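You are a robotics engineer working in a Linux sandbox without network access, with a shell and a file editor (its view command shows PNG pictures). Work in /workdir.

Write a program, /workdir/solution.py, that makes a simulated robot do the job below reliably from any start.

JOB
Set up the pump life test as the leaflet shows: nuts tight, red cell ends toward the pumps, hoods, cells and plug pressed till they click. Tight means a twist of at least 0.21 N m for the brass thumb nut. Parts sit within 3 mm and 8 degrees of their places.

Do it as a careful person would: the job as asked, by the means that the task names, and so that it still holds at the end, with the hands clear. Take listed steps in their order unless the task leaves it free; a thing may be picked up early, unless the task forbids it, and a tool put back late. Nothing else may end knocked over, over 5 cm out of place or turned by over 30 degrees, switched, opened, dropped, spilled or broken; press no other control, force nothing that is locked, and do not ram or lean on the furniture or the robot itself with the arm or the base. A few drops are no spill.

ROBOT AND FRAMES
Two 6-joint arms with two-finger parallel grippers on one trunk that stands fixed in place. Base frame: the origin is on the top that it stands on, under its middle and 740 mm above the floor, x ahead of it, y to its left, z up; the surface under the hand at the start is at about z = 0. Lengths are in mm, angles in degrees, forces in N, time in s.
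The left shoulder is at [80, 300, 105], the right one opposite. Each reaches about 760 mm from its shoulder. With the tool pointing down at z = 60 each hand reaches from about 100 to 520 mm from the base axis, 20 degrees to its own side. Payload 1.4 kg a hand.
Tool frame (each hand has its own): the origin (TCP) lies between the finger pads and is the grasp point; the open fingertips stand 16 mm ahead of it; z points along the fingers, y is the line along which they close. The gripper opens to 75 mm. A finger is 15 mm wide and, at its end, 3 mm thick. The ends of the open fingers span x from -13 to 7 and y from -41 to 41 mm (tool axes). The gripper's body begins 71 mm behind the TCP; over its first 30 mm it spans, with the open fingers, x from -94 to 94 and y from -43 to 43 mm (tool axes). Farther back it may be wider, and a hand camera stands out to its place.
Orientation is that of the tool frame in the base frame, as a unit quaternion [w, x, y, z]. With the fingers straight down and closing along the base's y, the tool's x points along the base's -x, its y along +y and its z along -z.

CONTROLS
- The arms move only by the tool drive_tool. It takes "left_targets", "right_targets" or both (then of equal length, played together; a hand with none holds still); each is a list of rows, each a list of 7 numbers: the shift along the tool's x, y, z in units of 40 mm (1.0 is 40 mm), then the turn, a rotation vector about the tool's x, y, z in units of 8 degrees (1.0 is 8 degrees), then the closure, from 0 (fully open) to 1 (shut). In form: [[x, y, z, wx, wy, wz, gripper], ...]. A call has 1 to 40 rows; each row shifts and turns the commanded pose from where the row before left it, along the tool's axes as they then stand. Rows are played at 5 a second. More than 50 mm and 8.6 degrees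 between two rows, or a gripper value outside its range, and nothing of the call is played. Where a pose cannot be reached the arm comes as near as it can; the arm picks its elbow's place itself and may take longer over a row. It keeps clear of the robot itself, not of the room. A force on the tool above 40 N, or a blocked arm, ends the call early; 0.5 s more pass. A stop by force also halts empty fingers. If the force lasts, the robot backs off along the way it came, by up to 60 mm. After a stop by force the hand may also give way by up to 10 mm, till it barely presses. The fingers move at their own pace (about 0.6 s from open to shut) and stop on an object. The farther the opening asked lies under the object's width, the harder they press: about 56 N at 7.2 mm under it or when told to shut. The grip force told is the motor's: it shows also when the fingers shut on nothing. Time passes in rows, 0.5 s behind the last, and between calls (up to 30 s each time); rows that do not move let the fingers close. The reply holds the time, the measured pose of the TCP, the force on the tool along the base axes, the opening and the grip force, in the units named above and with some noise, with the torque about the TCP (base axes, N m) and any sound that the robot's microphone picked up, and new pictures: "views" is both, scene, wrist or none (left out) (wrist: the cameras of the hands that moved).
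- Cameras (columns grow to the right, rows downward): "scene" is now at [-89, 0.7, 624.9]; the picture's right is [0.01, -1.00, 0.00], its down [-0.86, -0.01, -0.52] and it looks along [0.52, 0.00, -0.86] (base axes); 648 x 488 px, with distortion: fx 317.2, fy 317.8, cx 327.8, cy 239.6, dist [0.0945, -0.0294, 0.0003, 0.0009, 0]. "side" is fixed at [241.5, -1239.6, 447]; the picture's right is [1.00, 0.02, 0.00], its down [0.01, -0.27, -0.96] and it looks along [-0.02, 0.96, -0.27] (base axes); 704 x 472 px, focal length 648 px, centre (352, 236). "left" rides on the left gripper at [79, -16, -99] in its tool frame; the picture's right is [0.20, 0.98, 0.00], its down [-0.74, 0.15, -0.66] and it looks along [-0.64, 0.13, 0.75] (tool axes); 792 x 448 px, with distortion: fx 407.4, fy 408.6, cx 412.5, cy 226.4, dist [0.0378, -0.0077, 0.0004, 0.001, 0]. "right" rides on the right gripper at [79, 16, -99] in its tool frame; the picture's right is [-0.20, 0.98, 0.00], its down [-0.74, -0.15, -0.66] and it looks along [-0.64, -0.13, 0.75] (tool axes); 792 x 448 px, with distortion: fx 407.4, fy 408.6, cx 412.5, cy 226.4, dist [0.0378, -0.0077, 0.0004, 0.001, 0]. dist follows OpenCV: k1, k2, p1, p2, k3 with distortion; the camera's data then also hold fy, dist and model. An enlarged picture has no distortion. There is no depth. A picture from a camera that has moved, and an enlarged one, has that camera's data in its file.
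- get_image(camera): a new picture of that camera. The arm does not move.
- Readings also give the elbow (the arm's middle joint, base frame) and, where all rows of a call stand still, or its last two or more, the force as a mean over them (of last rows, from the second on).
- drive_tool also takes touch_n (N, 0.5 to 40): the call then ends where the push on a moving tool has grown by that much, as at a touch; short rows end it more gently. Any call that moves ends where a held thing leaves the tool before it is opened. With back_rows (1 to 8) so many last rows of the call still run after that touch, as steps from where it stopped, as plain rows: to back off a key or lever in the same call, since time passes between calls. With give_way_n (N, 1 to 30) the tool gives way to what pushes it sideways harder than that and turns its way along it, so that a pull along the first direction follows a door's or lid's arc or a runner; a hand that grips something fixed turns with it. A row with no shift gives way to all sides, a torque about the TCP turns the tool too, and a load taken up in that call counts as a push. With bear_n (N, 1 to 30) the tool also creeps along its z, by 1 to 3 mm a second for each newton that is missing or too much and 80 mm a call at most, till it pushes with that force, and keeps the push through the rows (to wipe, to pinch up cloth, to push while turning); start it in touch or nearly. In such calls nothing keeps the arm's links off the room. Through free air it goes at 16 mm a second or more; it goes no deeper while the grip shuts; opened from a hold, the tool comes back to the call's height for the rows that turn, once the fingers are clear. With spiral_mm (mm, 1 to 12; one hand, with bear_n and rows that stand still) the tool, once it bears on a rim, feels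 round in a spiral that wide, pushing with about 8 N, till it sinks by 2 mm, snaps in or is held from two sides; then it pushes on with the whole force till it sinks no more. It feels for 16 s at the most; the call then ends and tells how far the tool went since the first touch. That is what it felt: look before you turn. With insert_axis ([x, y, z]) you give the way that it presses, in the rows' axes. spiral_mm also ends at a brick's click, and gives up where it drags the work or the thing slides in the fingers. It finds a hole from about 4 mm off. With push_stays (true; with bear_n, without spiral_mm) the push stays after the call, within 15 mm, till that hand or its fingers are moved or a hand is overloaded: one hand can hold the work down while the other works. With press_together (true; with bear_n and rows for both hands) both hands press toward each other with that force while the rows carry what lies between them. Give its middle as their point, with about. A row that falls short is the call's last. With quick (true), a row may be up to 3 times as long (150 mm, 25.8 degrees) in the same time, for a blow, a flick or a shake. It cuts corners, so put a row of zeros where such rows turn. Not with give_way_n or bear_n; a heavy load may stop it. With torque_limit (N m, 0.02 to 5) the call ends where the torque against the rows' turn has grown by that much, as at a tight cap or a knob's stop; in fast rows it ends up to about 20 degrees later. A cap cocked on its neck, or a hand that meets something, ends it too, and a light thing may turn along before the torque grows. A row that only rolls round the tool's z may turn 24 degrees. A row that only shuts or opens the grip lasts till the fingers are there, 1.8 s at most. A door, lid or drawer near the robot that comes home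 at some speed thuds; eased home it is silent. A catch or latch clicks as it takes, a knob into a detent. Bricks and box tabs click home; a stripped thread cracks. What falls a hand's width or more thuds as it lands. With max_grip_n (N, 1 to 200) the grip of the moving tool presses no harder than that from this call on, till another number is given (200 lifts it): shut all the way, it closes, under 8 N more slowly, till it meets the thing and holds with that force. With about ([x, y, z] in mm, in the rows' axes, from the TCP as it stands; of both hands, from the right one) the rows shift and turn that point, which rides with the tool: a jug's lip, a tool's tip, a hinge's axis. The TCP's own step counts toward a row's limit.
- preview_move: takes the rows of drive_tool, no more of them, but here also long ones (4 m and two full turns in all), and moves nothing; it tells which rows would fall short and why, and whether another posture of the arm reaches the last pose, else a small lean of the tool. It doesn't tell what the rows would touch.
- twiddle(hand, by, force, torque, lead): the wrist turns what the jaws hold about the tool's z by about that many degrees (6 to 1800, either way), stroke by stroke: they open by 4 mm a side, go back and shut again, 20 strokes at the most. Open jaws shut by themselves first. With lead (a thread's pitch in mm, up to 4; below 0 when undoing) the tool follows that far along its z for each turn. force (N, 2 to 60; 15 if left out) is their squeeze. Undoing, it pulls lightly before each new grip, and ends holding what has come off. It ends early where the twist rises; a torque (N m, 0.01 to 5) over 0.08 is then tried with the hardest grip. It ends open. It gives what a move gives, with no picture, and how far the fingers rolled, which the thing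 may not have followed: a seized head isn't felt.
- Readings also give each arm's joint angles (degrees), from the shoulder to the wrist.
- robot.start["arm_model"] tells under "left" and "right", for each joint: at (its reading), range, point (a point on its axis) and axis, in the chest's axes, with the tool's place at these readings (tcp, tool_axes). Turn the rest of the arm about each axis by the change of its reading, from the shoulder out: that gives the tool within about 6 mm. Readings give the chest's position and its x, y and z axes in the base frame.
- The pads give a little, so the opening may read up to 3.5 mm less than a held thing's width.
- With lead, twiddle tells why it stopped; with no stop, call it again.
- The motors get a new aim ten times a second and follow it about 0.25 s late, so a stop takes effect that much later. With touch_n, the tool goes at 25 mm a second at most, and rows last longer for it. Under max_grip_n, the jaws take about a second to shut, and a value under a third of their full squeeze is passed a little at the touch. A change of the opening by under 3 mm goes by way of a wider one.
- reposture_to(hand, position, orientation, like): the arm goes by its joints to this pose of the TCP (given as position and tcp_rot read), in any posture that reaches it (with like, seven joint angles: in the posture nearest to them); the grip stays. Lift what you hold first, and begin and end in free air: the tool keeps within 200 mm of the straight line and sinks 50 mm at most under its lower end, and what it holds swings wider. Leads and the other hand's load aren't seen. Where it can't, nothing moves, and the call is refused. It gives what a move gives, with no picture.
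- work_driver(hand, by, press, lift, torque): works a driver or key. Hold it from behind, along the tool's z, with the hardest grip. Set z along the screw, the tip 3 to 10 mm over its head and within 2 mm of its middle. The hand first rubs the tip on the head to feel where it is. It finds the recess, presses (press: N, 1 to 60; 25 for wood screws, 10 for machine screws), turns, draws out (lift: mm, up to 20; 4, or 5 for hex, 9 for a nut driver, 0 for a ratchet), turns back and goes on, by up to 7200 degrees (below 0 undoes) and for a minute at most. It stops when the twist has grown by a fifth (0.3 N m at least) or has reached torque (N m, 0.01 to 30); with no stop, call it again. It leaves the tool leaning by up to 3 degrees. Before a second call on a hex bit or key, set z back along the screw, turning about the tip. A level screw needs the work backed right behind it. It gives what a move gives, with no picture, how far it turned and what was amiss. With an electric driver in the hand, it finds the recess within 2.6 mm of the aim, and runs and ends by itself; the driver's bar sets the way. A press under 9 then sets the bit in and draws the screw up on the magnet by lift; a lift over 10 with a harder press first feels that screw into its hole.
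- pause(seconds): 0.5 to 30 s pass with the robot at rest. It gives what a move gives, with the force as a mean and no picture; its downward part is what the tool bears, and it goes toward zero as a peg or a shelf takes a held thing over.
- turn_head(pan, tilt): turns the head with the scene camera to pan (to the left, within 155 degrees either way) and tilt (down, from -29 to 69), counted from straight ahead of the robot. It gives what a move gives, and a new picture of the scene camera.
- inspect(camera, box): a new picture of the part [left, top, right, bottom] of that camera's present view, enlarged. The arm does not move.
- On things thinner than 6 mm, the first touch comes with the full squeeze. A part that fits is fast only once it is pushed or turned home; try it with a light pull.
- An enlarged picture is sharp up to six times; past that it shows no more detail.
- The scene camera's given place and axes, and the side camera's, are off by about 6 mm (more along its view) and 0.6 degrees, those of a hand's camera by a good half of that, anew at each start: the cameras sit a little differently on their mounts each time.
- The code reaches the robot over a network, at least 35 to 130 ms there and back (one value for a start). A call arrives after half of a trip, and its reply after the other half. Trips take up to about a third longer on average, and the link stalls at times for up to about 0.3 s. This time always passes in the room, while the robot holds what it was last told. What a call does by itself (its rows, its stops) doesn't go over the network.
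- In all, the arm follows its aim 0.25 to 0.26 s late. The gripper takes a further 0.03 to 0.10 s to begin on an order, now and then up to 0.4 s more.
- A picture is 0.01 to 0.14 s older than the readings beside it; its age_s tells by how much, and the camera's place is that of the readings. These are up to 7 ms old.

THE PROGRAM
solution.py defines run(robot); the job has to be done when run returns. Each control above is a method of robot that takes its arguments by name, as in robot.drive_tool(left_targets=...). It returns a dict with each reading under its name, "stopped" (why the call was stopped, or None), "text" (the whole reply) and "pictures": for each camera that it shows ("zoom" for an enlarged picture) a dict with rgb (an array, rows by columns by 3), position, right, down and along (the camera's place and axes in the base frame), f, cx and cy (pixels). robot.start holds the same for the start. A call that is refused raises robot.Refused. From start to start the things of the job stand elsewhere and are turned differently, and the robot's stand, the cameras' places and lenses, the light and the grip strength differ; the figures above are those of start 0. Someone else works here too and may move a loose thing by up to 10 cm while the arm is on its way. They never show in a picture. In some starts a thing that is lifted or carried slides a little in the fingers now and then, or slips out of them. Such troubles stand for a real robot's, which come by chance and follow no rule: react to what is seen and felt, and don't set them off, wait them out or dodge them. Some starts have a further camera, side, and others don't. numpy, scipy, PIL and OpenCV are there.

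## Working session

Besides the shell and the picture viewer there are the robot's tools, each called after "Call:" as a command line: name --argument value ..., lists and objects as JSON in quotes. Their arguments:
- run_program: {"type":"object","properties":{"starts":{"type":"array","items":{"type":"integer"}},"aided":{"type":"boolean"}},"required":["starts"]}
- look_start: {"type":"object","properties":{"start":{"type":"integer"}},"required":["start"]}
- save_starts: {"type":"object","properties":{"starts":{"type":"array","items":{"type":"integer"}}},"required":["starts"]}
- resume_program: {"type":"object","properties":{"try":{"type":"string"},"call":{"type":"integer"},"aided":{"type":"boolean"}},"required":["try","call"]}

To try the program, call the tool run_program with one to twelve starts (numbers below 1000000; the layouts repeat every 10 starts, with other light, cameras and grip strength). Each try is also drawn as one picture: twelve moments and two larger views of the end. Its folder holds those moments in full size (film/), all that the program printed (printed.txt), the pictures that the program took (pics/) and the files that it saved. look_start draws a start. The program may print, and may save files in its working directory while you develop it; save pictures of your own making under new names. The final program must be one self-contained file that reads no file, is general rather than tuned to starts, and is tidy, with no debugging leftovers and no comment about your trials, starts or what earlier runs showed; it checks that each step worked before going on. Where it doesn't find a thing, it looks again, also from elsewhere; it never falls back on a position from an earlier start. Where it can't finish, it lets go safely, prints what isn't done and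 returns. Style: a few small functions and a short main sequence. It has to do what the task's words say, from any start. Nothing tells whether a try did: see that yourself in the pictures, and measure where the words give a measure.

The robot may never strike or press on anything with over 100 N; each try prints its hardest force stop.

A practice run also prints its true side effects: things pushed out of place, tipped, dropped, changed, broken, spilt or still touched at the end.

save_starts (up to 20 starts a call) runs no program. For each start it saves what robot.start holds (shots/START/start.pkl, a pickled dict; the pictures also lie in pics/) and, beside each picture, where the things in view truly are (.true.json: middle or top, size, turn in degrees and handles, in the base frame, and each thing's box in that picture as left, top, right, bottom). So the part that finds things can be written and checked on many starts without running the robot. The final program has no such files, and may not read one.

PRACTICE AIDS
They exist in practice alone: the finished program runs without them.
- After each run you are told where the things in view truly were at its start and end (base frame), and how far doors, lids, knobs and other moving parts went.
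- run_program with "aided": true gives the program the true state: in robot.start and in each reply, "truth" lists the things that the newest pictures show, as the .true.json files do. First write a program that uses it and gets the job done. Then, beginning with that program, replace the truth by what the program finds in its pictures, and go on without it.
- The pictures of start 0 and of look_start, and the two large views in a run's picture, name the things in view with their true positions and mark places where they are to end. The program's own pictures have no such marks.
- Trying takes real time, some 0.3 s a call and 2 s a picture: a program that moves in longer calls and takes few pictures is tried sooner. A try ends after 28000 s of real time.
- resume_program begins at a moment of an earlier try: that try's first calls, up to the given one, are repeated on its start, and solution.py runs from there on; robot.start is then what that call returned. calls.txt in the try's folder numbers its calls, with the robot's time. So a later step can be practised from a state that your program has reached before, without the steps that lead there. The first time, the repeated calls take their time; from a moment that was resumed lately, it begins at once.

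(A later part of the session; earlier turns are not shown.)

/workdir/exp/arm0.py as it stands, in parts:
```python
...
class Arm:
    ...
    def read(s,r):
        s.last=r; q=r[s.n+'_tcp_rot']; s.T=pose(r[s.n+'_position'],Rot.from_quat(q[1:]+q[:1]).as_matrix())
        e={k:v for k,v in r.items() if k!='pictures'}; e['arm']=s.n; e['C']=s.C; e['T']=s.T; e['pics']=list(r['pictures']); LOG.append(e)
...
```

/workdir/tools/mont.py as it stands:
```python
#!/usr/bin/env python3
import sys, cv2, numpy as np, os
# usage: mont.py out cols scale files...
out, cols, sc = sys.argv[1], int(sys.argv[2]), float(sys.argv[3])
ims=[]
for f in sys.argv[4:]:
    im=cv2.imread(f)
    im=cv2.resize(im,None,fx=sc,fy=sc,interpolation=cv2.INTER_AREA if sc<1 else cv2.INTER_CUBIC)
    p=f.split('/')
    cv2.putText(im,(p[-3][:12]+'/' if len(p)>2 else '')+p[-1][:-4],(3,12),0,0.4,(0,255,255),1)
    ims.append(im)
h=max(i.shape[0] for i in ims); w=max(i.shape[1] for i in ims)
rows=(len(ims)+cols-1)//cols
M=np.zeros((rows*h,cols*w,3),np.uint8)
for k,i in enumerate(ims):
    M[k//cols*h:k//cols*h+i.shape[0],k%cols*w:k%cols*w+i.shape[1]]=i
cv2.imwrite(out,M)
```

```bash
cd /workdir; cat > exp/cam0.py <<'E'
import json, cv2, numpy as np
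def load(path):
    d=json.load(open(path[:-4]+'.json')); d['rgb']=cv2.imread(path)[:,:,::-1].copy()
    for k in ('position','right','down','along'): d[k]=np.array(d[k],float)
    return d
def proj(d,P):
    R=np.array([d['right'],d['down'],d['along']]); X=(np.asarray(P,float)-d['position'])@R.T
    x,y=X[...,0]/X[...,2],X[...,1]/X[...,2]
    if 'dist' in d:
        k1,k2,p1,p2,k3=d['dist']; r=x*x+y*y; s=1+k1*r+k2*r*r
        x,y=x*s+2*p1*x*y+p2*(r+2*x*x),y*s+p1*(r+2*y*y)+2*p2*x*y
    return np.stack([x*d['f']+d['cx']-.5,y*d.get('fy',d['f'])+d['cy']-.5],-1)
def ray(d,u,v): return d['along']+d['right']*(u+.5-d['cx'])/d['f']+d['down']*(v+.5-d['cy'])/d['f']
def hit(d,u,v,val,ax=2):
    r=ray(d,u,v); return d['position']+r*(val-d['position'][ax])/r[ax]
E
P=runs/004_start0/pics; tools/mont.py tmp/a.png 2 1 $P/001_zoom.png $P/004_zoom.png $P/006_zoom.png $P/007_zoom.png
cat > tmp/x.py <<'E'
import sys; sys.path.insert(0,'exp')
from cam0 import *
np.set_printoptions(precision=1,suppress=True)
d=load('runs/001_start0/pics/013_zoom.png')
for n,u,v,z in [('corner',699,435,12),('corner',1232,440,12),('corner',728,210,12),('corner',1205,214,12),('screw',713,423,13),('screw',1218,428,13),('ring',842,258,18),('ring',924,258,18),('ring',1007,259,18),('ring',1089,260,18),('plus',837,304,30),('plus',922,305,30),('plus',1009,306,30),('plus',1095,307,30),('disc',1181,376,15),('hole',774,106,21),('hole',1152,106,21),('bring',848,102,26),('bring',1078,102,26)]:
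    print(n,hit(d,u-648,v,z))
d=load('runs/003_start0/pics/062_zoom.png')
for n,u,v,y in [('c top',883,383,-150),('c bot',883,411,-150),('c2 top',1302,386,-150),('c2 bot',1302,413,-150),('post foot',1192,361,-128),('post top',1197,194,-128),('post l',1174,196,-128),('post r',1221,196,-128),('stud top',1199,131,-128),('stud l',1189,150,-128),('stud r',1210,150,-128),('red tl',1059,284,-92),('red tr',1089,284,-92),('red b',1088,322,-92),('hold l',915,321,-92),('hold lt',916,284,-92),('wall',950,295,-92),('wall',1033,295,-92),('floor',990,308,-92),('pin top',985,326,-127),('pin l',972,340,-127),('pin r',998,340,-127),('disc l',952,352,-127),('ring l',1128,300,-80),('ring lb',1128,313,-80),('ring r',1234,300,-80)]:
    print(n,hit(d,u-704,v,y,1))
d=load('runs/003_start0/pics/064_zoom.png')
for n,u,v,y in [('nut tl',1029,831,-335),('nut tr',1128,831,-335),('nut bl',1029,866,-335),('boss l',1047,882,-335),('boss r',1109,882,-335),('hole l',1063,832,-335),('hole r',1093,832,-335),('plug bl',1206,714,-235),('plug br',1276,714,-235),('plug t',1243,645,-235),('plug sh',1208,654,-235),('hood bl',820,792,-295),('hood br',916,792,-295),('hood t',869,640,-295),('cap b',821,660,-295)]:
    print(n,hit(d,u-704,v-472,y,1))
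E
python3 tmp/x.py
```

```text
corner [224.6 144.   12. ]
corner [ 224.3 -149.6   12. ]
corner [380.1 144.   12. ]
corner [ 379.8 -149.5   12. ]
screw [231.6 136.8  13. ]
screw [ 231.2 -142.4   13. ]
ring [340.4  71.1  18. ]
ring [340.9  22.3  18. ]
ring [340.6 -27.1  18. ]
ring [340.3 -75.9  18. ]
plus [299.8  70.7  30. ]
plus [299.6  22.3  30. ]
plus [299.4 -27.3  30. ]
plus [299.2 -76.2  30. ]
disc [ 263.  -124.4   15. ]
hole [457. 121.  21.]
hole [ 459.3 -121.6   21. ]
bring [456.3  73.1  26. ]
bring [457.7 -73.6  26. ]
c top [ 235.2 -150.     6.6]
c bot [ 235.3 -150.    -4.9]
c2 top [ 394.5 -150.     7. ]
c2 bot [ 394.9 -150.    -4.1]
post foot [ 354.7 -128.     8. ]
post top [ 354.5 -128.    76.1]
post l [ 345.8 -128.    75.2]
post r [ 363.6 -128.    75.4]
stud top [ 354.4 -128.   101.3]
stud l [ 350.9 -128.    93.7]
stud r [ 358.8 -128.    93.7]
red tl [304.6 -92.   26. ]
red tr [316.5 -92.   26.1]
red b [316.5 -92.   10. ]
hold l [247.6 -92.    9.8]
hold lt [247.8 -92.   25.5]
wall [261.4 -92.   21. ]
wall [294.4 -92.   21.3]
floor [277.4 -92.   15.6]
pin top [ 274.5 -127.    21.3]
pin l [ 269.5 -127.    15.5]
pin r [ 279.6 -127.    15.6]
disc l [ 261.8 -127.    10.5]
ring l [333.1 -80.   15. ]
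ring lb [333.3 -80.    9.5]
ring r [375.6 -80.   15.4]
nut tl [ 284.6 -335.     4.6]
nut tr [ 313.4 -335.     5. ]
nut bl [ 284.8 -335.    -6.5]
boss l [ 290.2 -335.   -11.6]
boss r [ 308.2 -335.   -11.4]
hole l [ 294.5 -335.     4.4]
hole r [ 303.2 -335.     4.5]
plug bl [ 345.1 -235.    -2.8]
plug br [ 367.4 -235.    -2.5]
plug t [ 356.1 -235.    21.1]
plug sh [ 345.1 -235.    17.9]
hood bl [ 223.1 -295.    -2.8]
hood br [ 252.2 -295.    -2.4]
hood t [ 237.7 -295.    46.9]
cap b [ 223.3 -295.    40.3]
```

View /workdir/tmp/a.png

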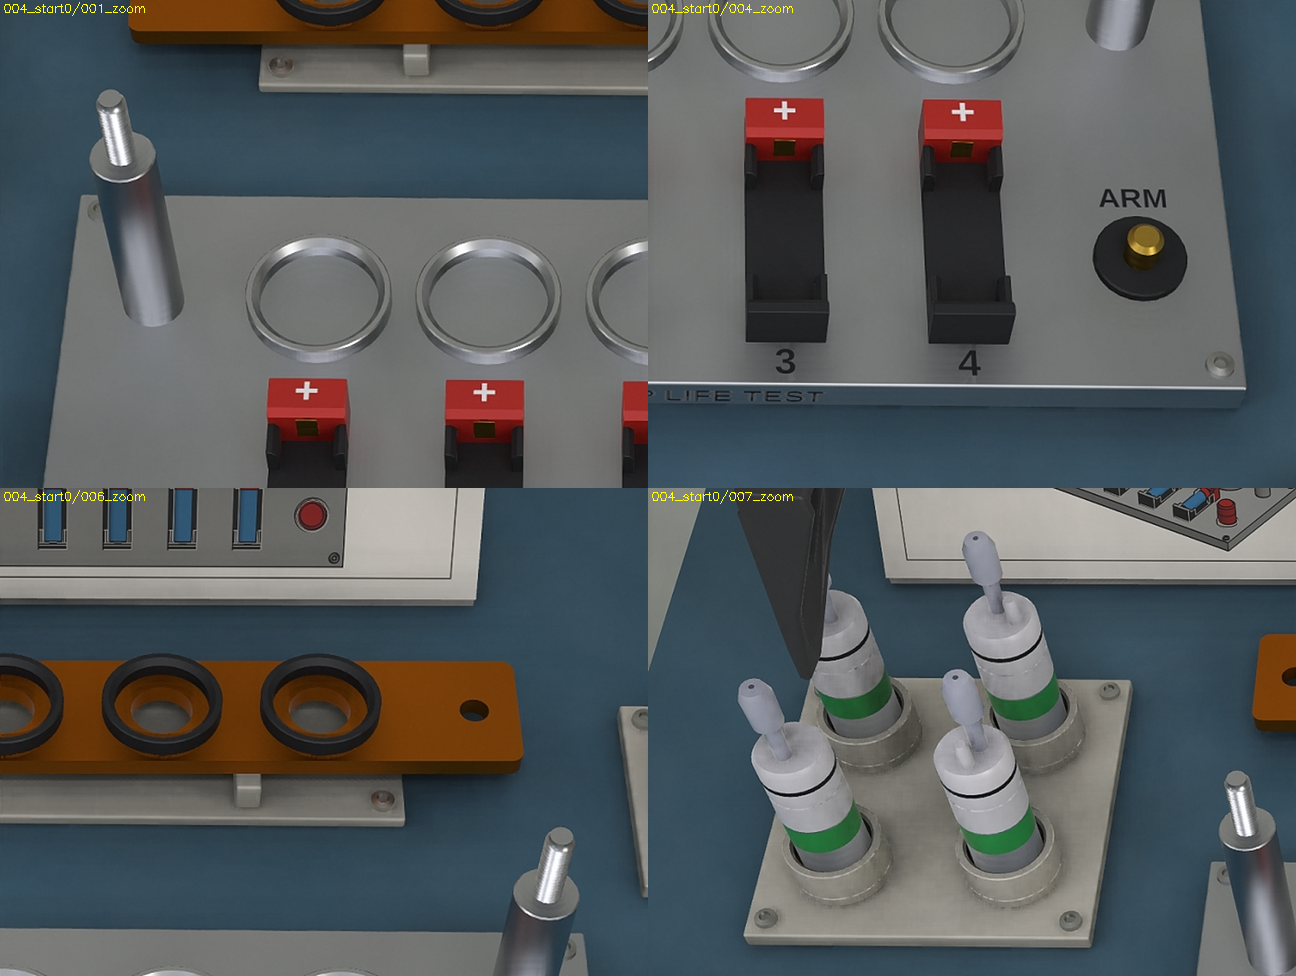

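```bash
cd /workdir; mkdir -p src; cat > src/a_head.py <<'E'
"""Sets up the pump life test: sockets, pumps, clamp bar, nuts, hoods, cells, plug.

Things are located by fitting their outlines to the pictures. The fixture is the reference for
all cameras and for the arms' joint errors. Units are mm, degrees and N; a pose is a 4 x 4 matrix.
"""
import itertools

import cv2
import numpy as np
from scipy.ndimage import gaussian_filter1d
from scipy.optimize import least_squares
from scipy.spatial import ConvexHull
from scipy.spatial.transform import Rotation

inv, norm = np.linalg.inv, np.linalg.norm


class Failed(Exception):
    """A step did not work."""


# ---------------------------------------------------------------- poses

UP = np.array([0.0, 0.0, 1.0])
DOWN = np.diag([-1.0, 1.0, -1.0])


def pose(place=(0, 0, 0), axes=np.eye(3)):
    result = np.eye(4)
    result[:3, :3], result[:3, 3] = axes, place
    return result


def turn(vector):
    return cv2.Rodrigues(np.radians(np.asarray(vector, float)))[0]


def turn_vector(axes):
    return Rotation.from_matrix(axes).as_rotvec(degrees=True)


def apply(frame, points):
    return np.asarray(points, float) @ frame[:3, :3].T + frame[:3, 3]


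def nudged(frame, change):
    """The pose shifted along, and turned in place about, the base axes."""
    return pose(frame[:3, 3] + change[:3], turn(change[3:]) @ frame[:3, :3])


def change_to(goal, frame):
    return np.r_[goal[:3, 3] - frame[:3, 3], turn_vector(goal[:3, :3] @ frame[:3, :3].T)]


def raised(frame, height):
    return pose(UP * height) @ frame


def attitude(yaw, lean=0):
    """Tool axes: fingers down, their tips swung ahead by lean, all turned left by yaw."""
    return turn([0, 0, yaw]) @ turn([0, -lean, 0]) @ DOWN


def bearing(vector):
    return np.degrees(np.arctan2(vector[1], vector[0]))


def angle_between(a, b):
    return np.degrees(np.arctan2(norm(np.cross(a, b)), a @ b))


def swing(a, b):
    """The shortest turn that takes direction a to direction b."""
    axis = np.cross(a, b)
    return turn(axis / (norm(axis) + 1e-12) * angle_between(a, b))


E
cat > src/c_vision.py <<'E'
# ---------------------------------------------------------------- outline fitting

class View:
    """A picture without distortion, and its camera's pose."""

    def __init__(self, picture):
        self.f = picture["f"]
        self.centre = np.array([picture["cx"], picture["cy"]]) - 0.5
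        rgb = np.asarray(picture["rgb"], np.float32)
        self.size = np.array(rgb.shape[1::-1])
        self.valid = np.ones(rgb.shape[:2], np.uint8)
        if picture.get("dist") is not None:
            ideal = np.array([[self.f, 0, self.centre[0]], [0, self.f, self.centre[1]], [0, 0, 1]])
            lens = ideal.copy()
            lens[1, 1] = picture.get("fy", self.f)
            maps = cv2.initUndistortRectifyMap(lens, np.array(picture["dist"], float), None, ideal,
                                               rgb.shape[1::-1], cv2.CV_32FC1)
            rgb = cv2.remap(rgb, *maps, cv2.INTER_CUBIC, borderMode=cv2.BORDER_REPLICATE)
            self.valid = cv2.remap(self.valid, *maps, cv2.INTER_NEAREST)
        self.valid = cv2.erode(self.valid, np.ones((7, 7), np.uint8), borderValue=0)
        self.rgb = cv2.GaussianBlur(rgb, (0, 0), 0.7)
        axes = np.array([picture["right"], picture["down"], picture["along"]]).T
        self.stated = pose(picture["position"], Rotation.from_matrix(axes).as_matrix())
        self.pose = self.stated

    def project(self, points):
        local = apply(inv(self.pose), points)
        return local[..., :2] / np.maximum(local[..., 2:], 1.0) * self.f + self.centre

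    def ray(self, pixels):
        flat = (np.asarray(pixels, float) - self.centre) / self.f
        return np.concatenate([flat, np.ones_like(flat[..., :1])], -1) @ self.pose[:3, :3].T

    def at_height(self, pixels, height):
        ray = self.ray(pixels)
        return self.pose[:3, 3] + ray * (height - self.pose[2, 3]) / ray[..., 2:]

    def colours(self, pixels):
        return cv2.remap(self.rgb, pixels.astype(np.float32), None, cv2.INTER_LINEAR,
                         borderMode=cv2.BORDER_REPLICATE)

    def shows(self, pixels):
        columns, rows = np.clip(np.rint(pixels), 0, self.size - 1).astype(int).T
        return self.valid[rows, columns].T > 0


def hidden(eye, points, frame, pieces):
    """Which points lie behind one of the solid pieces of a thing at that pose."""
    start, ends = apply(inv(frame), eye), apply(inv(frame), points)
    rays = ends - start
    lengths = norm(rays, axis=1)
    rays /= lengths[:, None]
    result = np.zeros(len(points), bool)
    for piece in pieces:
        if piece.faces is None:
            continue
        near = np.flatnonzero(norm(np.cross(rays, piece.middle - start), axis=1) < piece.radius)
        slope = rays[near] @ piece.faces[:, :3].T + 1e-12
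        meets = -(piece.faces[:, :3] @ start + piece.faces[:, 3] + 0.15) / slope
        enters = np.where(slope < 0, meets, 0).max(1)
        leaves = np.where(slope > 0, meets, np.inf).min(1)
        result[near] |= enters < np.minimum(leaves, lengths[near])
    return result


def outline(view, frame, pieces, blockers=(), spacing=4.0):
    """Visible points on the pieces' outlines, with outward picture normals and colour cues."""
    rows = [np.zeros((0, 8))]
    for piece in pieces:
        corners = apply(frame, piece.points)
        if piece.cue is None or apply(inv(view.pose), corners)[:, 2].min() < 5:
            continue
        pixels = view.project(corners)
        first = cv2.convexHull(pixels.astype(np.float32), returnPoints=False)[:, 0]
        second = np.roll(first, -1)
        sides = pixels[second] - pixels[first]
        lengths = norm(sides, axis=1) + 1e-9
        ends = np.cumsum(lengths)
        along = np.arange(spacing / 2, ends[-1], max(spacing, ends[-1] / 1500))
        side = np.searchsorted(ends, along)
        share = ((ends[side] - along) / lengths[side])[:, None]
        points = piece.points[first[side]] * share + piece.points[second[side]] * (1 - share)
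        normals = (sides[:, ::-1] * [1, -1] / lengths[:, None])[side]
        rows.append(np.c_[points, normals, np.tile(piece.cue, (len(side), 1))])
    rows = np.concatenate(rows)
    rows = rows[view.shows(view.project(apply(frame, rows[:, :3])))]
    points = apply(frame, rows[:, :3])
    covered = np.zeros(len(rows), bool)
    for place, solids in [(frame, pieces), *blockers]:
        covered |= hidden(view.pose[:3, 3], points, place, solids)
    rows = rows[~covered]
    return rows[:, :3], rows[:, 3:5], rows[:, 5:]


def best_shift(view, pixels, normals, cues, reach):
    """The shift in the picture, within reach pixels, that lays an outline on the most edges."""
    every = max(1, len(pixels) // 250)
    pixels, normals, cues = pixels[::every], normals[::every], cues[::every]
    stride = max(1.0, reach / 22)
    steps = np.arange(-(reach // stride), reach // stride + 1) * stride
    shifts = np.stack(np.meshgrid(steps, steps), -1).reshape(-1, 2)
    places, across = pixels + shifts[:, None], normals * max(1.5, stride)
    contrast = np.einsum("snc,nc->sn", view.colours(places - across) - view.colours(places + across), cues)
    scores = np.tanh(np.maximum(contrast, 0) / 20).mean(1)
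    return shifts[np.argmax(scores * (1 - 0.1 * (norm(shifts, axis=1) / reach) ** 2))]


def nearest_edges(view, pixels, normals, cues, reach):
    """For each outline point the edge along its normal, and how distinct it is, from 0 to 1."""
    steps = np.arange(-reach - 2, reach + 2.1, 0.5)
    profile = np.einsum("nsc,nc->ns", view.colours(pixels[:, None] + normals[:, None] * steps[:, None]), cues)
    fall = -2 * gaussian_filter1d(profile, 1.2, axis=1, order=1)
    peaks = (fall >= np.roll(fall, 1, 1)) & (fall > np.roll(fall, -1, 1)) & (abs(steps) <= reach)
    merit = np.sqrt(np.maximum(fall, 0)) * peaks * np.exp(-0.5 * (steps / reach) ** 2)
    best = np.clip(merit.argmax(1), 1, len(steps) - 2)
    before, at, after = (fall[np.arange(len(best)), best + k] for k in (-1, 0, 1))
    offset = steps[best] + 0.25 * np.clip((after - before) / (2 * at - before - after + 1e-9), -1, 1)
    distinct = np.clip((at - 1.5) / 6, 0, 1) * (merit.max(1) > 0)
    return pixels + normals * offset[:, None], distinct


class Fit:
    """The pose at which a thing's outline matches the picture.

    spread is how far the guess may be off: six deviations along and about the base axes, or their
    covariance. support is the share of the outline found, certainty the inverse covariance won.
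    """

    def __init__(self, view, guess, pieces, spread, reach, blockers=()):
        spread = np.asarray(spread, float)
        self.prior = inv(spread if spread.ndim == 2 else np.diag(spread ** 2))
        self.view, self.guess, self.pose = view, guess, guess
        self.support, self.count, self.certainty = 0.0, 0, np.zeros((6, 6))
        for stage, width in enumerate((7, 5, 3, 2, 2) if reach > 12 else (4, 3, 2, 2)):
            points, normals, cues = outline(view, self.pose, pieces, blockers)
            if len(points) < 12:
                self.support = 0.0
                return
            pixels = view.project(apply(self.pose, points))
            if stage == 0 and reach:
                pixels = pixels + best_shift(view, pixels, normals, cues, reach)
            self.adjust(points, normals, *nearest_edges(view, pixels, normals, cues, width), width / 4)

    def adjust(self, points, normals, edges, distinct, tolerance):
        def misses(frame):
            return ((self.view.project(apply(frame, points)) - edges) * normals).sum(1)

        for slack in (30, 3, 1, 1, 1):
            miss = misses(self.pose)
            slopes = np.stack([misses(nudged(self.pose, step)) - miss for step in np.eye(6) * 0.01], 1) * 100
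            weights = distinct / (1 + (miss / (tolerance * slack * 1.5)) ** 2) ** 2
            self.certainty = slopes.T @ (slopes * weights[:, None])
            pull = slopes.T @ (weights * miss) + self.prior @ change_to(self.pose, self.guess)
            self.pose = nudged(self.pose, -np.linalg.solve(self.certainty + self.prior, pull))
        found = (abs(misses(self.pose)) < 1.2) * np.minimum(3 * distinct, 1)
        self.support, self.count = found.mean(), found.sum()


E
cat > exp/shapes0.py <<'E'
LIGHT = np.array([1, 1, 1]) / 3
DARK, RED, WARM, GREEN = -LIGHT, np.array([.7, -.7, 0]), np.array([.7, 0, -.7]), np.array([-.7, 1, -.3])
class Piece:
    def __init__(self, points, cue=None, solid=True):
        self.points, self.cue = np.array(points, float), cue
        self.middle = self.points.mean(0)
        self.radius = norm(self.points - self.middle, axis=1).max()
        self.faces = np.unique(ConvexHull(self.points).equations.round(5), axis=0) if solid else None
def box(xs, ys, zs): return np.array(list(itertools.product(xs, ys, zs)), float)
def lathe(profile, x=0, y=0):
    a = np.radians(np.arange(0, 360, 10))
    return np.concatenate([np.c_[x + r * np.cos(a), y + r * np.sin(a), np.full(len(a), z)] for r, z in profile])
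G=dict(px0=-80,px1=80,py=150,pz=12,rx=40,rr=21.3,rz=18,ri=19.3,posty=124,postr=9,postz=80,studr=4,studz=106,hx0=-67,hw=11,hz=28,hf=18,redx0=-12,redx1=1,redz=29,redc=2.5,redw=11,plusx=-4,plusl=3,plusw=.6,pinx=-40,piny=-124,discr=13,discz=14,pinr=5,pinz=26)
def fixture(g):
    g=type('g',(),g)
    P=[('plate',box((g.px0,g.px1),(-g.py,g.py),(0,g.pz)),np.array([.8,0,-.4]),True)]
    for y in (75,25,-25,-75):
        P+=[('red',np.r_[box((g.redx0,g.redx1),(y-g.redw,y+g.redw),(12,g.redz-g.redc)),box((g.redx0+g.redc,g.redx1),(y-g.redw,y+g.redw),(g.redz,))],RED,True),
            ('floor',box((g.hx0,g.redx0),(y-g.hw,y+g.hw),(12,g.hf)),DARK,True),
            ('end',box((g.hx0,g.hx0+3),(y-g.hw,y+g.hw),(12,g.hz)),DARK,True),
            ('plus',box((g.plusx-g.plusl,g.plusx+g.plusl),(y-g.plusw,y+g.plusw),(g.redz,)),-RED,False),
            ('plus',box((g.plusx-g.plusw,g.plusx+g.plusw),(y-g.plusl,y+g.plusl),(g.redz,)),-RED,False),
            ('ringo',lathe([(g.rr,g.rz)],g.rx,y),LIGHT,False),
            ('ringi',lathe([(g.ri,g.rz)],g.rx,y),DARK,False)]
        for s in (-1,1):
            for xs in ((g.hx0,g.hx0+14),(g.redx0-9,g.redx0)): P+=[('wall',box(xs,(y+s*7.5,y+s*g.hw),(12,25)),None,True)]
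    for y in (g.posty,-g.posty):
        P+=[('post',lathe([(g.postr,12),(g.postr,g.postz)],g.rx,y),None,True),('posttop',lathe([(g.postr,g.postz)],g.rx,y),np.array([.8,0,-.4]),False),('stud',lathe([(g.studr,g.postz),(g.studr,g.studz-1.5),(g.studr-1.5,g.studz)],g.rx,y),np.array([.8,0,-.4]),True)]
    P+=[('disc',lathe([(g.discr,12),(g.discr,g.discz)],g.pinx,g.piny),DARK,True),('pin',lathe([(g.pinr,g.discz),(g.pinr,g.pinz-2),(g.pinr-2,g.pinz)],g.pinx,g.piny),WARM,True)]
    return P
def pieces(P): return [Piece(*p[1:]) for p in P]
E
cat > exp/dev.py <<'E'
import sys, glob, pickle, json
sys.path.insert(0,'/workdir/exp')
from cam0 import load
np.set_printoptions(precision=2, suppress=True, linewidth=200)
def draw(view,frame,pcs,blockers=(),im=None,sc=1):
    if im is None: im=cv2.resize(np.clip(view.rgb[:,:,::-1],0,255).astype(np.uint8),None,fx=sc,fy=sc,interpolation=cv2.INTER_CUBIC)
    P,n,c=outline(view,frame,pcs,blockers)
    if len(P)==0: return im
    uv=view.project(apply(frame,P)); e,d=nearest_edges(view,uv,n,c,2)
    ok=(norm(e-uv,axis=1)<1.2)&(d>.2)
    for p,o in zip(uv,ok): cv2.circle(im,tuple(np.rint(((p+.5)*sc-.5)*16).astype(int)),12,(0,255,0) if o else (255,0,255),-1,cv2.LINE_AA,4)
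    return im
def mont(ims,cols,path):
    h=max(i.shape[0] for i in ims); w=max(i.shape[1] for i in ims)
    M=np.zeros(((len(ims)+cols-1)//cols*h,cols*w,3),np.uint8)
    for k,i in enumerate(ims): M[k//cols*h:k//cols*h+i.shape[0],k%cols*w:k%cols*w+i.shape[1]]=i
    cv2.imwrite(path,M)
def label(im,t): cv2.putText(im,t,(3,14),0,0.5,(0,255,255),1); return im
E
cat > tmp/x.py <<'E'
for f in ('src/a_head.py','exp/shapes0.py','src/c_vision.py','exp/dev.py'): exec(open(f).read())
import time
FX=pieces(fixture(G)); F=pose([310,-5,0])
ims=[]
for f in sorted(glob.glob('runs/004_start0/pics/*_right.png'))[1:5]+['runs/001_start0/pics/013_zoom.png','runs/003_start0/pics/062_zoom.png']:
    v=View(load(f)); t=time.time()
    fit=Fit(v,F,FX,[20,20,20,4,4,4],50); print(f,change_to(fit.pose,F),fit.support,time.time()-t)
    ims.append(draw(v,fit.pose,FX))
mont(ims,2,'tmp/a.png')
E
python3 tmp/x.py
```

```text
runs/004_start0/pics/055_right.png [-4.4  -1.   -4.45 -0.54  1.33  1.02] 0.636141295057937 0.09615588188171387
runs/004_start0/pics/056_right.png [-4.24 -2.53 -2.4  -0.53  1.37  1.18] 0.6664750289442041 0.08124160766601562
runs/004_start0/pics/057_right.png [ 0.21 -4.16 -4.65 -0.99  0.93  0.96] 0.7385104344967013 0.08521318435668945
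runs/004_start0/pics/059_right.png [-1.36 -4.28 -1.43 -0.51  1.42  0.74] 0.6657654365237714 0.08626866340637207
runs/001_start0/pics/013_zoom.png [  0.67   2.48 -12.76   0.22   0.57   0.07] 0.7333685802054195 0.09577178955078125
runs/003_start0/pics/062_zoom.png [ 4.48 -0.34 -2.99 -0.04  0.56 -0.03] 0.5049561055621893 0.09379339218139648
```

View /workdir/tmp/a.png

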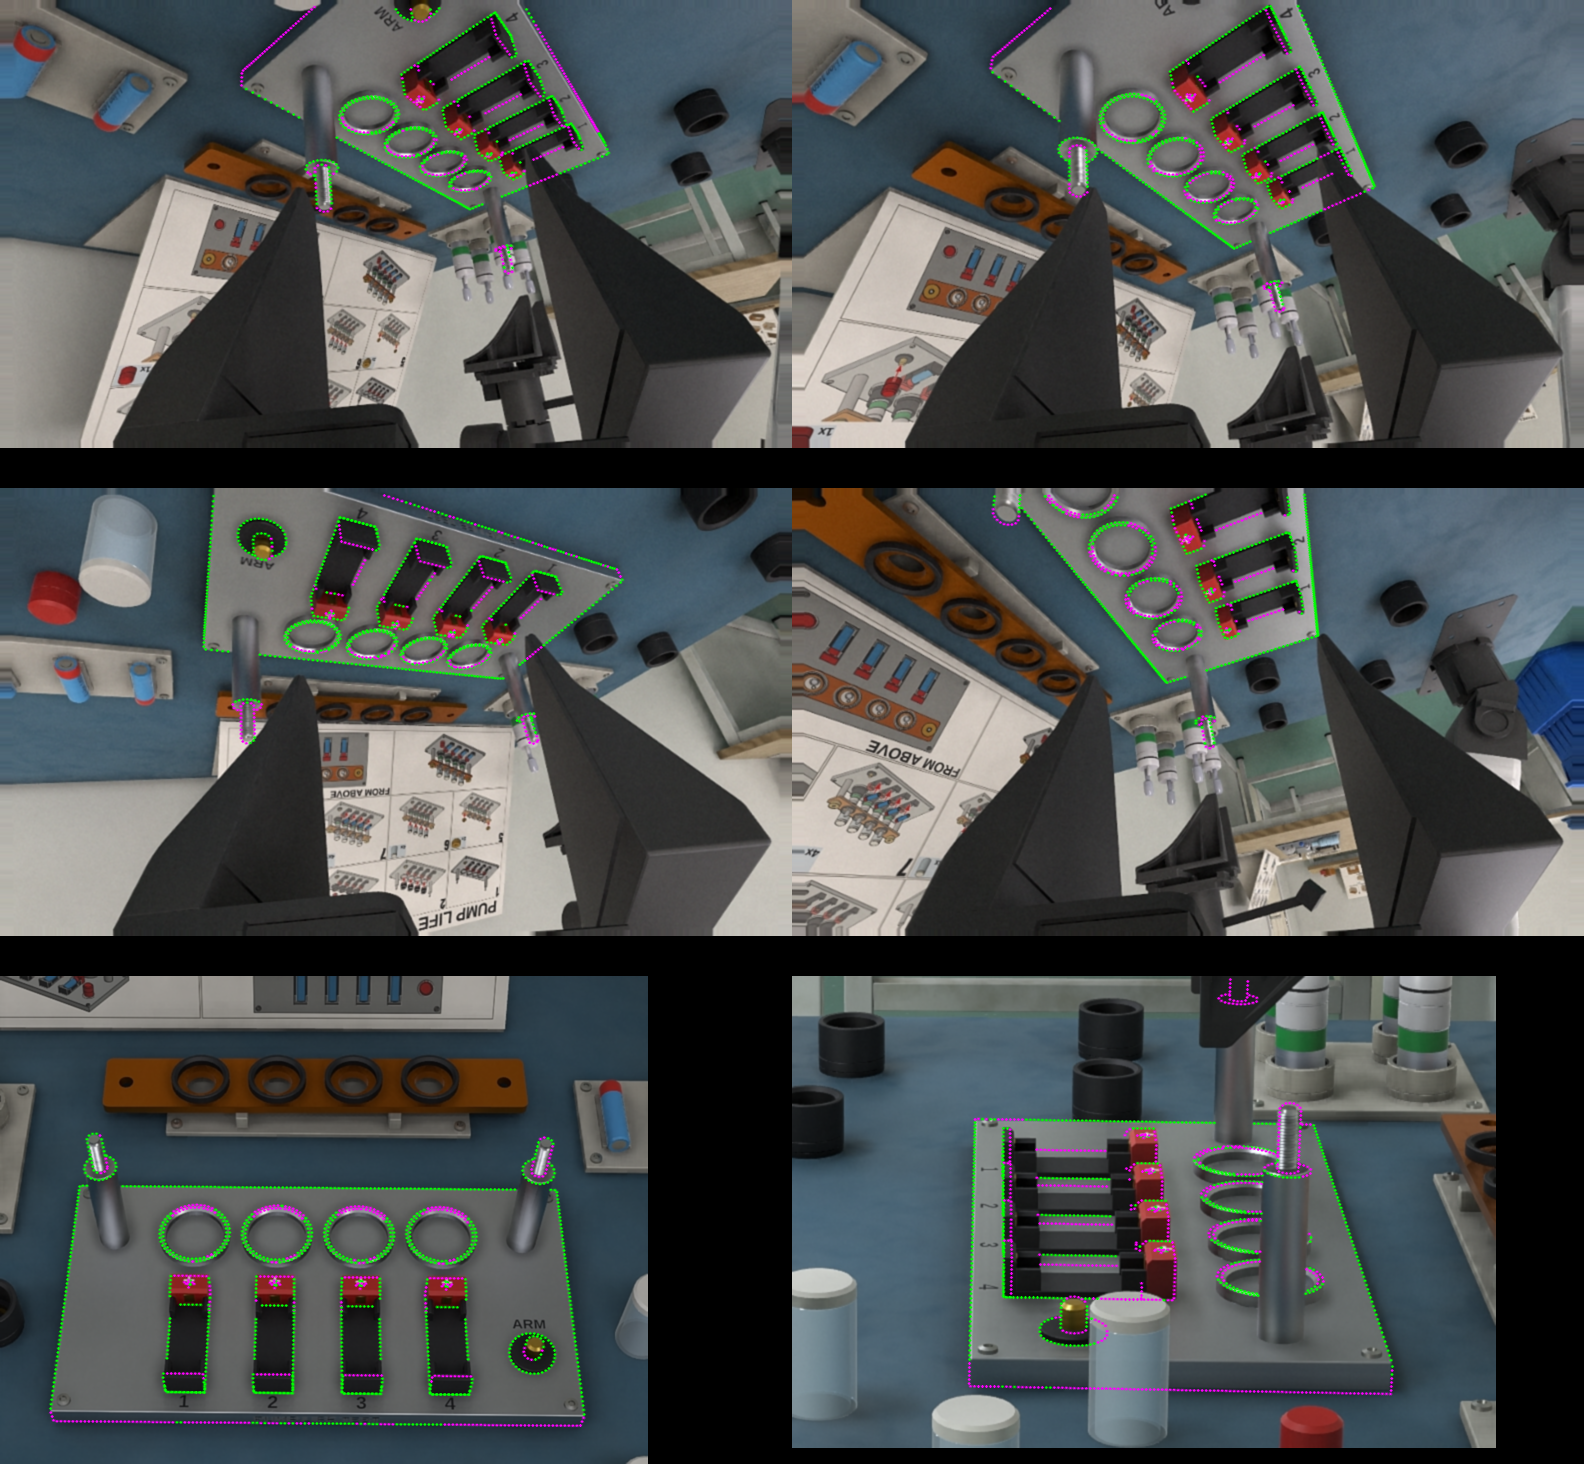

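```bash
cd /workdir; cat >> exp/dev.py <<'E'
def bundle(items,build,G,rounds=4,fixed=(),spread=(20,20,20,4,4,4),verbose=True):
    """items: list of [view,pose,blockers,(spread)]. Refines G by Schur complement."""
    G=dict(G); keys=[k for k in G if k not in fixed]
    for rd in range(rounds):
        spec=build(G); pcs=pieces(spec)
        dv=[np.stack([(np.array(build({**G,k:G[k]+.01})[i][1])-spec[i][1])*100 for k in keys],-1) for i in range(len(spec))]
        H=np.eye(len(keys))*0.3; b=np.zeros(len(keys)); stats={}
        for it in items:
            v,T,bl=it[:3]; sp=it[3] if len(it)>3 else spread
            fit=Fit(v,T,pcs,sp,0,bl); it[1]=T=fit.pose
            Js=[];ms=[];ws=[]
            for i,pc in enumerate(pcs):
                P,n,c=outline(v,T,[pc],[(T,pcs),*bl])
                if len(P)==0: continue
                uv=v.project(apply(T,P)); e,d=nearest_edges(v,uv,n,c,4 if rd<rounds-2 else 2.5); m=((uv-e)*n).sum(1)
                h=cv2.convexHull(v.project(apply(T,pc.points)).astype(np.float32),returnPoints=False)[:,0]; h2=np.roll(h,-1)
                A,B=pc.points[h],pc.points[h2]; t=np.clip(((P[:,None]-A)*(B-A)).sum(-1)/(((B-A)**2).sum(-1)+1e-12),0,1)
                k=norm(A+t[...,None]*(B-A)-P[:,None],axis=-1).argmin(1); t=t[np.arange(len(P)),k][:,None,None]
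                dP=dv[i][h[k]]*(1-t)+dv[i][h2[k]]*t
                g=np.stack([((v.project(apply(T,P+s))-uv)*n).sum(1)*100 for s in np.eye(3)*.01],1)
                Jp=np.stack([((v.project(apply(nudged(T,s),P))-uv)*n).sum(1)*100 for s in np.eye(6)*.01],1)
                Js.append(np.c_[Jp,np.einsum('nc,nck->nk',g,dP)]); ms.append(m); ws.append(d/(1+(m/(2.0 if rd<rounds-2 else 1))**2)**2)
                stats.setdefault(spec[i][0],[]).append(np.c_[m,d])
            if not Js: continue
            J=np.concatenate(Js); m=np.concatenate(ms); w=np.concatenate(ws)
            A=J.T@(J*w[:,None]); r=J.T@(w*m); K=A[6:,:6]@inv(A[:6,:6]+fit.prior)
            H+=A[6:,6:]-K@A[:6,6:]; b+=r[6:]-K@r[:6]
        d=-np.linalg.solve(H,b)
        for k,x in zip(keys,d): G[k]+=x
    if verbose:
        print({k:round(float(x),2) for k,x in G.items()})
        for k,s in stats.items():
            s=np.concatenate(s); ok=(abs(s[:,0])<1.2)&(s[:,1]>.2); print(' ',k,len(s),'found %.2f mean %.2f sd %.2f'%(ok.mean(),s[ok,0].mean(),s[ok,0].std()))
    return G
E
cat > tmp/x.py <<'E'
for f in ('src/a_head.py','exp/shapes0.py','src/c_vision.py','exp/dev.py'): exec(open(f).read())
FX=pieces(fixture(G)); F=pose([310,-5,0])
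items=[]
for f in sorted(glob.glob('runs/004_start*/pics/*_right.png')+glob.glob('runs/004_start*/pics/*_left.png'))[::2]+glob.glob('runs/004_start*/pics/00[1-4]_zoom.png')+['runs/001_start0/pics/013_zoom.png','runs/003_start0/pics/062_zoom.png']:
    v=View(load(f))
    fit=Fit(v,F,FX,[20,20,20,4,4,4],50)
    if fit.support>.45 and fit.count>300: items.append([v,fit.pose,()])
    else: print(f,fit.support,fit.count)
G=bundle(items,fixture,G,6)
# fingers
v=View(load('runs/003_start0/pics/009_right.png')); d=load('runs/003_start0/pics/009_right.png')
v.pose=pose([79,16,-99],Rotation.from_matrix(np.array([[-0.20,0.98,0],[-0.74,-0.15,-0.66],[-0.64,-0.13,0.75]]).T).as_matrix())
K=np.array([[d['f'],0,d['cx']-.5],[0,d['fy'],d['cy']-.5],[0,0,1]])
def und(p): return cv2.undistortPoints(np.array([[p]],float),K,np.array(d['dist']))[0,0]*v.f+v.centre
for n,a,b,s in [('tip+',(531,146),(412,168),1),('inner sh',(651,371),(430,389),1),('outer sh',(781,357),(541,376),1),('outer mid',(762,328),(527,349),1),('conc',(565,187),(437,218),1),('tip-',(298,188),(408,168),-1),('outer-',(153,368),(310,354),-1),('conc-',(276,230),(388,215),-1)]:
    r1,r2=v.ray(und(a)),v.ray(und(b)); o1=v.pose[:3,3]-[0,37.5*s,0]; o2=v.pose[:3,3]
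    t=np.linalg.lstsq(np.c_[r1,-r2],o2-o1,rcond=None)[0]; print(n,o1+t[0]*r1,o2+t[1]*r2)
L=pickle.load(open('shots/0/start.pkl','rb'))
for n in ('left','right'):
  M=[]
  for s in range(20):
    L=pickle.load(open(f'shots/{s}/start.pkl','rb')); q=L[n+'_tcp_rot']; M.append(inv(pose(L[n+'_position'],Rotation.from_quat(q[1:]+q[:1]).as_matrix()))@View(L['pictures'][n]).pose)
  print(np.mean(M,0).round(4).tolist(),np.std(M,0)[:3,3])
E
time python3 tmp/x.py
```

```text
runs/004_start0/pics/000_left.png 0.0 0
runs/004_start0/pics/091_right.png 0.8481298453750337 89.05363376437853
runs/004_start0/pics/096_left.png 0.23679929014238502 250.06005039035858
runs/004_start0/pics/101_left.png 0.2928798819005352 289.9510830815299
runs/004_start0/pics/106_left.png 0.2867958918286484 272.456097237216
runs/004_start0/pics/109_left.png 0.2936671382508078 286.3254597945376
runs/004_start0/pics/111_left.png 0.3098184202237451 279.4562150418181
runs/004_start0/pics/116_left.png 0.36874113480141335 396.02797877671793
runs/004_start0/pics/119_left.png 0.2552409009724427 211.84994780712742
runs/004_start0/pics/126_left.png 0.1961531275618467 205.56847768481532
runs/004_start0/pics/129_left.png 0.6853806230478254 113.08780280289119
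runs/004_start16/pics/000_left.png 0.0 0
runs/004_start16/pics/090_right.png 0.8433823125076255 91.92867206333118
runs/004_start16/pics/119_left.png 0.4459421656382761 358.0915590075357
runs/004_start16/pics/129_left.png 0.8371822950971467 94.60159934597758
runs/004_start8/pics/000_left.png 0.0 0
runs/004_start8/pics/087_right.png 0.3751436417060556 357.887034187577
runs/004_start8/pics/090_right.png 0.6048194075145402 75.60242593931753
runs/004_start8/pics/101_left.png 0.3464834141348163 338.86077902385034
runs/004_start8/pics/106_left.png 0.31436733798968236 310.9092972717959
runs/004_start8/pics/116_left.png 0.3160988766190941 336.9614024759543
runs/004_start8/pics/119_left.png 0.3051429592467096 285.00352393642675
runs/004_start8/pics/129_left.png 0.5576923076923077 29.0
runs/004_start16/pics/004_zoom.png 0.5974981603222095 206.73436347148447
{'px0': -80.05, 'px1': 79.44, 'py': 149.77, 'pz': 11.6, 'rx': 39.34, 'rr': 21.31, 'rz': 17.15, 'ri': 19.18, 'posty': 123.92, 'postr': 9.09, 'postz': 79.82, 'studr': 3.87, 'studz': 104.69, 'hx0': -67.5, 'hw': 10.96, 'hz': 28.78, 'hf': 14.48, 'redx0': -10.37, 'redx1': 1.23, 'redz': 29.06, 'redc': 2.04, 'redw': 10.88, 'plusx': -3.25, 'plusl': 2.62, 'plusw': 1.29, 'pinx': -40.62, 'piny': -124.0, 'discr': 12.97, 'discz': 14.45, 'pinr': 4.66, 'pinz': 25.42}
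  plate 16369 found 0.81 mean -0.00 sd 0.28
  red 6250 found 0.92 mean 0.02 sd 0.31
  floor 11931 found 0.96 mean 0.01 sd 0.19
  end 6082 found 0.57 mean -0.01 sd 0.27
  plus 3204 found 0.73 mean -0.07 sd 0.59
  ringo 11858 found 0.90 mean -0.09 sd 0.45
  ringi 10639 found 0.56 mean -0.05 sd 0.49
  posttop 2073 found 0.68 mean -0.12 sd 0.40
  stud 3158 found 0.42 mean 0.05 sd 0.59
  disc 1420 found 0.97 mean 0.01 sd 0.24
  pin 766 found 0.88 mean 0.08 sd 0.44
tip+ [ 8.5   1.57 12.29] [ 8.19  1.58 12.09]
inner sh [  8.37   4.98 -62.59] [  8.53   4.98 -62.28]
outer sh [  7.88  24.83 -61.8 ] [  8.    24.84 -61.56]
outer mid [ 11.01  23.25 -58.25] [ 11.18  23.25 -57.99]
conc [ 3.45  7.46 -3.98] [ 1.04  7.73 -5.98]
tip- [ 8.25  0.34 11.76] [ 8.54  0.34 11.95]
outer- [  6.24 -21.54 -49.17] [  5.59 -21.57 -50.17]
conc- [ 0.85 -7.77  0.75] [ 0.17 -7.79  0.2 ]
[[0.203, -0.7388, -0.6426, 78.8779], [0.9792, 0.1532, 0.1332, -16.3424], [-0.0, -0.6563, 0.7545, -100.0861], [0.0, 0.0, 0.0, 1.0]] [0.43 0.46 0.18]
[[-0.2027, -0.7388, -0.6427, 78.9563], [0.9792, -0.1528, -0.1332, 16.4783], [0.0002, -0.6564, 0.7544, -100.2358], [0.0, 0.0, 0.0, 1.0]] [0.28 0.2  0.27]
real	1m20.406s
user	2m6.092s
sys	0m1.364s
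```

```bash
cd /workdir; python3 -c "import matplotlib" ; cat >> exp/shapes0.py <<'E'
G.update(px0=-79.7,px1=79.9,py=149.8,pz=11.8,rz=17.3,studz=105,hz=29,hf=14.6,redx0=-9.8,redx1=1.8,redz=29.2,redc=2,plusx=-2.7,plusl=2.6,plusw=.8,discz=14.6,pinr=4.8,pinz=25.6)
def fix2(g): return [p for p in fixture(g) if p[0] not in ('plus','ringi')]
def fingers(gap):
    out=[]
    for s in (1,-1):
        P=np.array([[9,0,14],[9,3,14],[-13,0,16],[-13,3,16],[11,0,-62],[11,26,-62],[-94,0,-62],[-94,26,-62],[11,0,-100],[11,26,-100]],float)
        out.append(Piece((P+[0,gap/2,0])*[1,s,1]))
    out.append(Piece(box((-94,14),(-43,43),(-120,-66))))
    return out
E
cat > tmp/x.py <<'E'
for f in ('src/a_head.py','exp/shapes0.py','src/c_vision.py','exp/dev.py'): exec(open(f).read())
import kin0
FX=pieces(fix2(G)); F=pose([310,-5,0])
OUT={}
for s in (0,8,16):
  L=pickle.load(open(f'runs/004_start{s}/log.pkl','rb'))
  for n in ('right','left'):
    rs=[r for r in L if r['arm']==n and r['pics']==[n]]
    fs=sorted(glob.glob(f'runs/004_start{s}/pics/*_{n}.png'))[1:]
    assert len(rs)==len(fs)
    corr=[]; out=[]
    for f,r in zip(fs[:-2],rs):
        v=View(load(f)); 
        bl=lambda:[(v.pose@inv(v.stated)@r['T'],fingers(75))]
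        if corr:
            v.pose=v.stated@nudged(np.eye(4),np.median(corr,0)); fit=Fit(v,F,FX,[20,20,20,4,4,4],30,bl())
        else:
            fits=[Fit(v,nudged(F,np.r_[v.pose[:3,2]*d,v.pose[:3,2]*a]),FX,[20,20,20,4,4,4],60,bl()) for a in (-4,-2,0,2,4) for d in (-8,0,8)]
            fit=max(fits,key=lambda f:f.support)
        Tc=F@inv(fit.pose)@v.pose
        if fit.support>.6:
            corr.append(change_to(inv(v.stated)@Tc,np.eye(4))); out.append(dict(Tc=Tc,stated=v.stated,T=r['T'],C=r['C'],H=fit.certainty,f=f,q=r[n+'_joint angles']))
        else: print(f,fit.support)
    print(s,n,len(out),np.median(corr,0),np.std(corr,0), 'mount sd',np.std([(inv(o['T'])@o['stated'])[:3,3] for o in out],0))
    OUT[s,n]=out
pickle.dump(OUT,open('tmp/poses.pkl','wb'))
E
time python3 tmp/x.py
```

```text
0 right 26 [ 5.97 -3.96 -0.32 -1.08 -0.78  0.76] [2.31 2.26 1.69 0.19 0.46 0.69] mount sd [0.21 0.24 0.21]
0 left 26 [ 5.72 -1.15  5.52  0.03 -2.99  5.  ] [1.17 1.97 1.2  0.37 0.17 0.13] mount sd [0.27 0.38 0.17]
8 right 26 [ 2.37 -8.15 -8.83 -0.99  0.17 -0.17] [1.9  1.83 1.22 0.17 0.39 0.6 ] mount sd [0.22 0.16 0.18]
runs/004_start8/pics/119_left.png 0.4436036195283517
8 left 25 [ -6.35 -11.14  -6.64  -2.89  -2.11   0.39] [4.08 4.5  5.73 0.9  0.99 1.48] mount sd [0.25 0.18 0.19]
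16 right 26 [ 3.18 -1.45 -3.58 -2.02  2.38 -0.07] [3.18 1.96 3.92 0.96 0.76 1.4 ] mount sd [0.2  0.27 0.18]
runs/004_start16/pics/116_left.png 0.5176301780015655
16 left 25 [ 1.3  -3.67  3.56  0.01  1.08  1.38] [1.59 1.68 3.29 1.19 0.33 0.33] mount sd [0.28 0.43 0.18]Traceback (most recent call last):
  File "<string>", line 1, in <module>
    import matplotlib
ModuleNotFoundError: No module named 'matplotlib'

real	0m24.080s
user	0m25.187s
sys	0m2.299s
```

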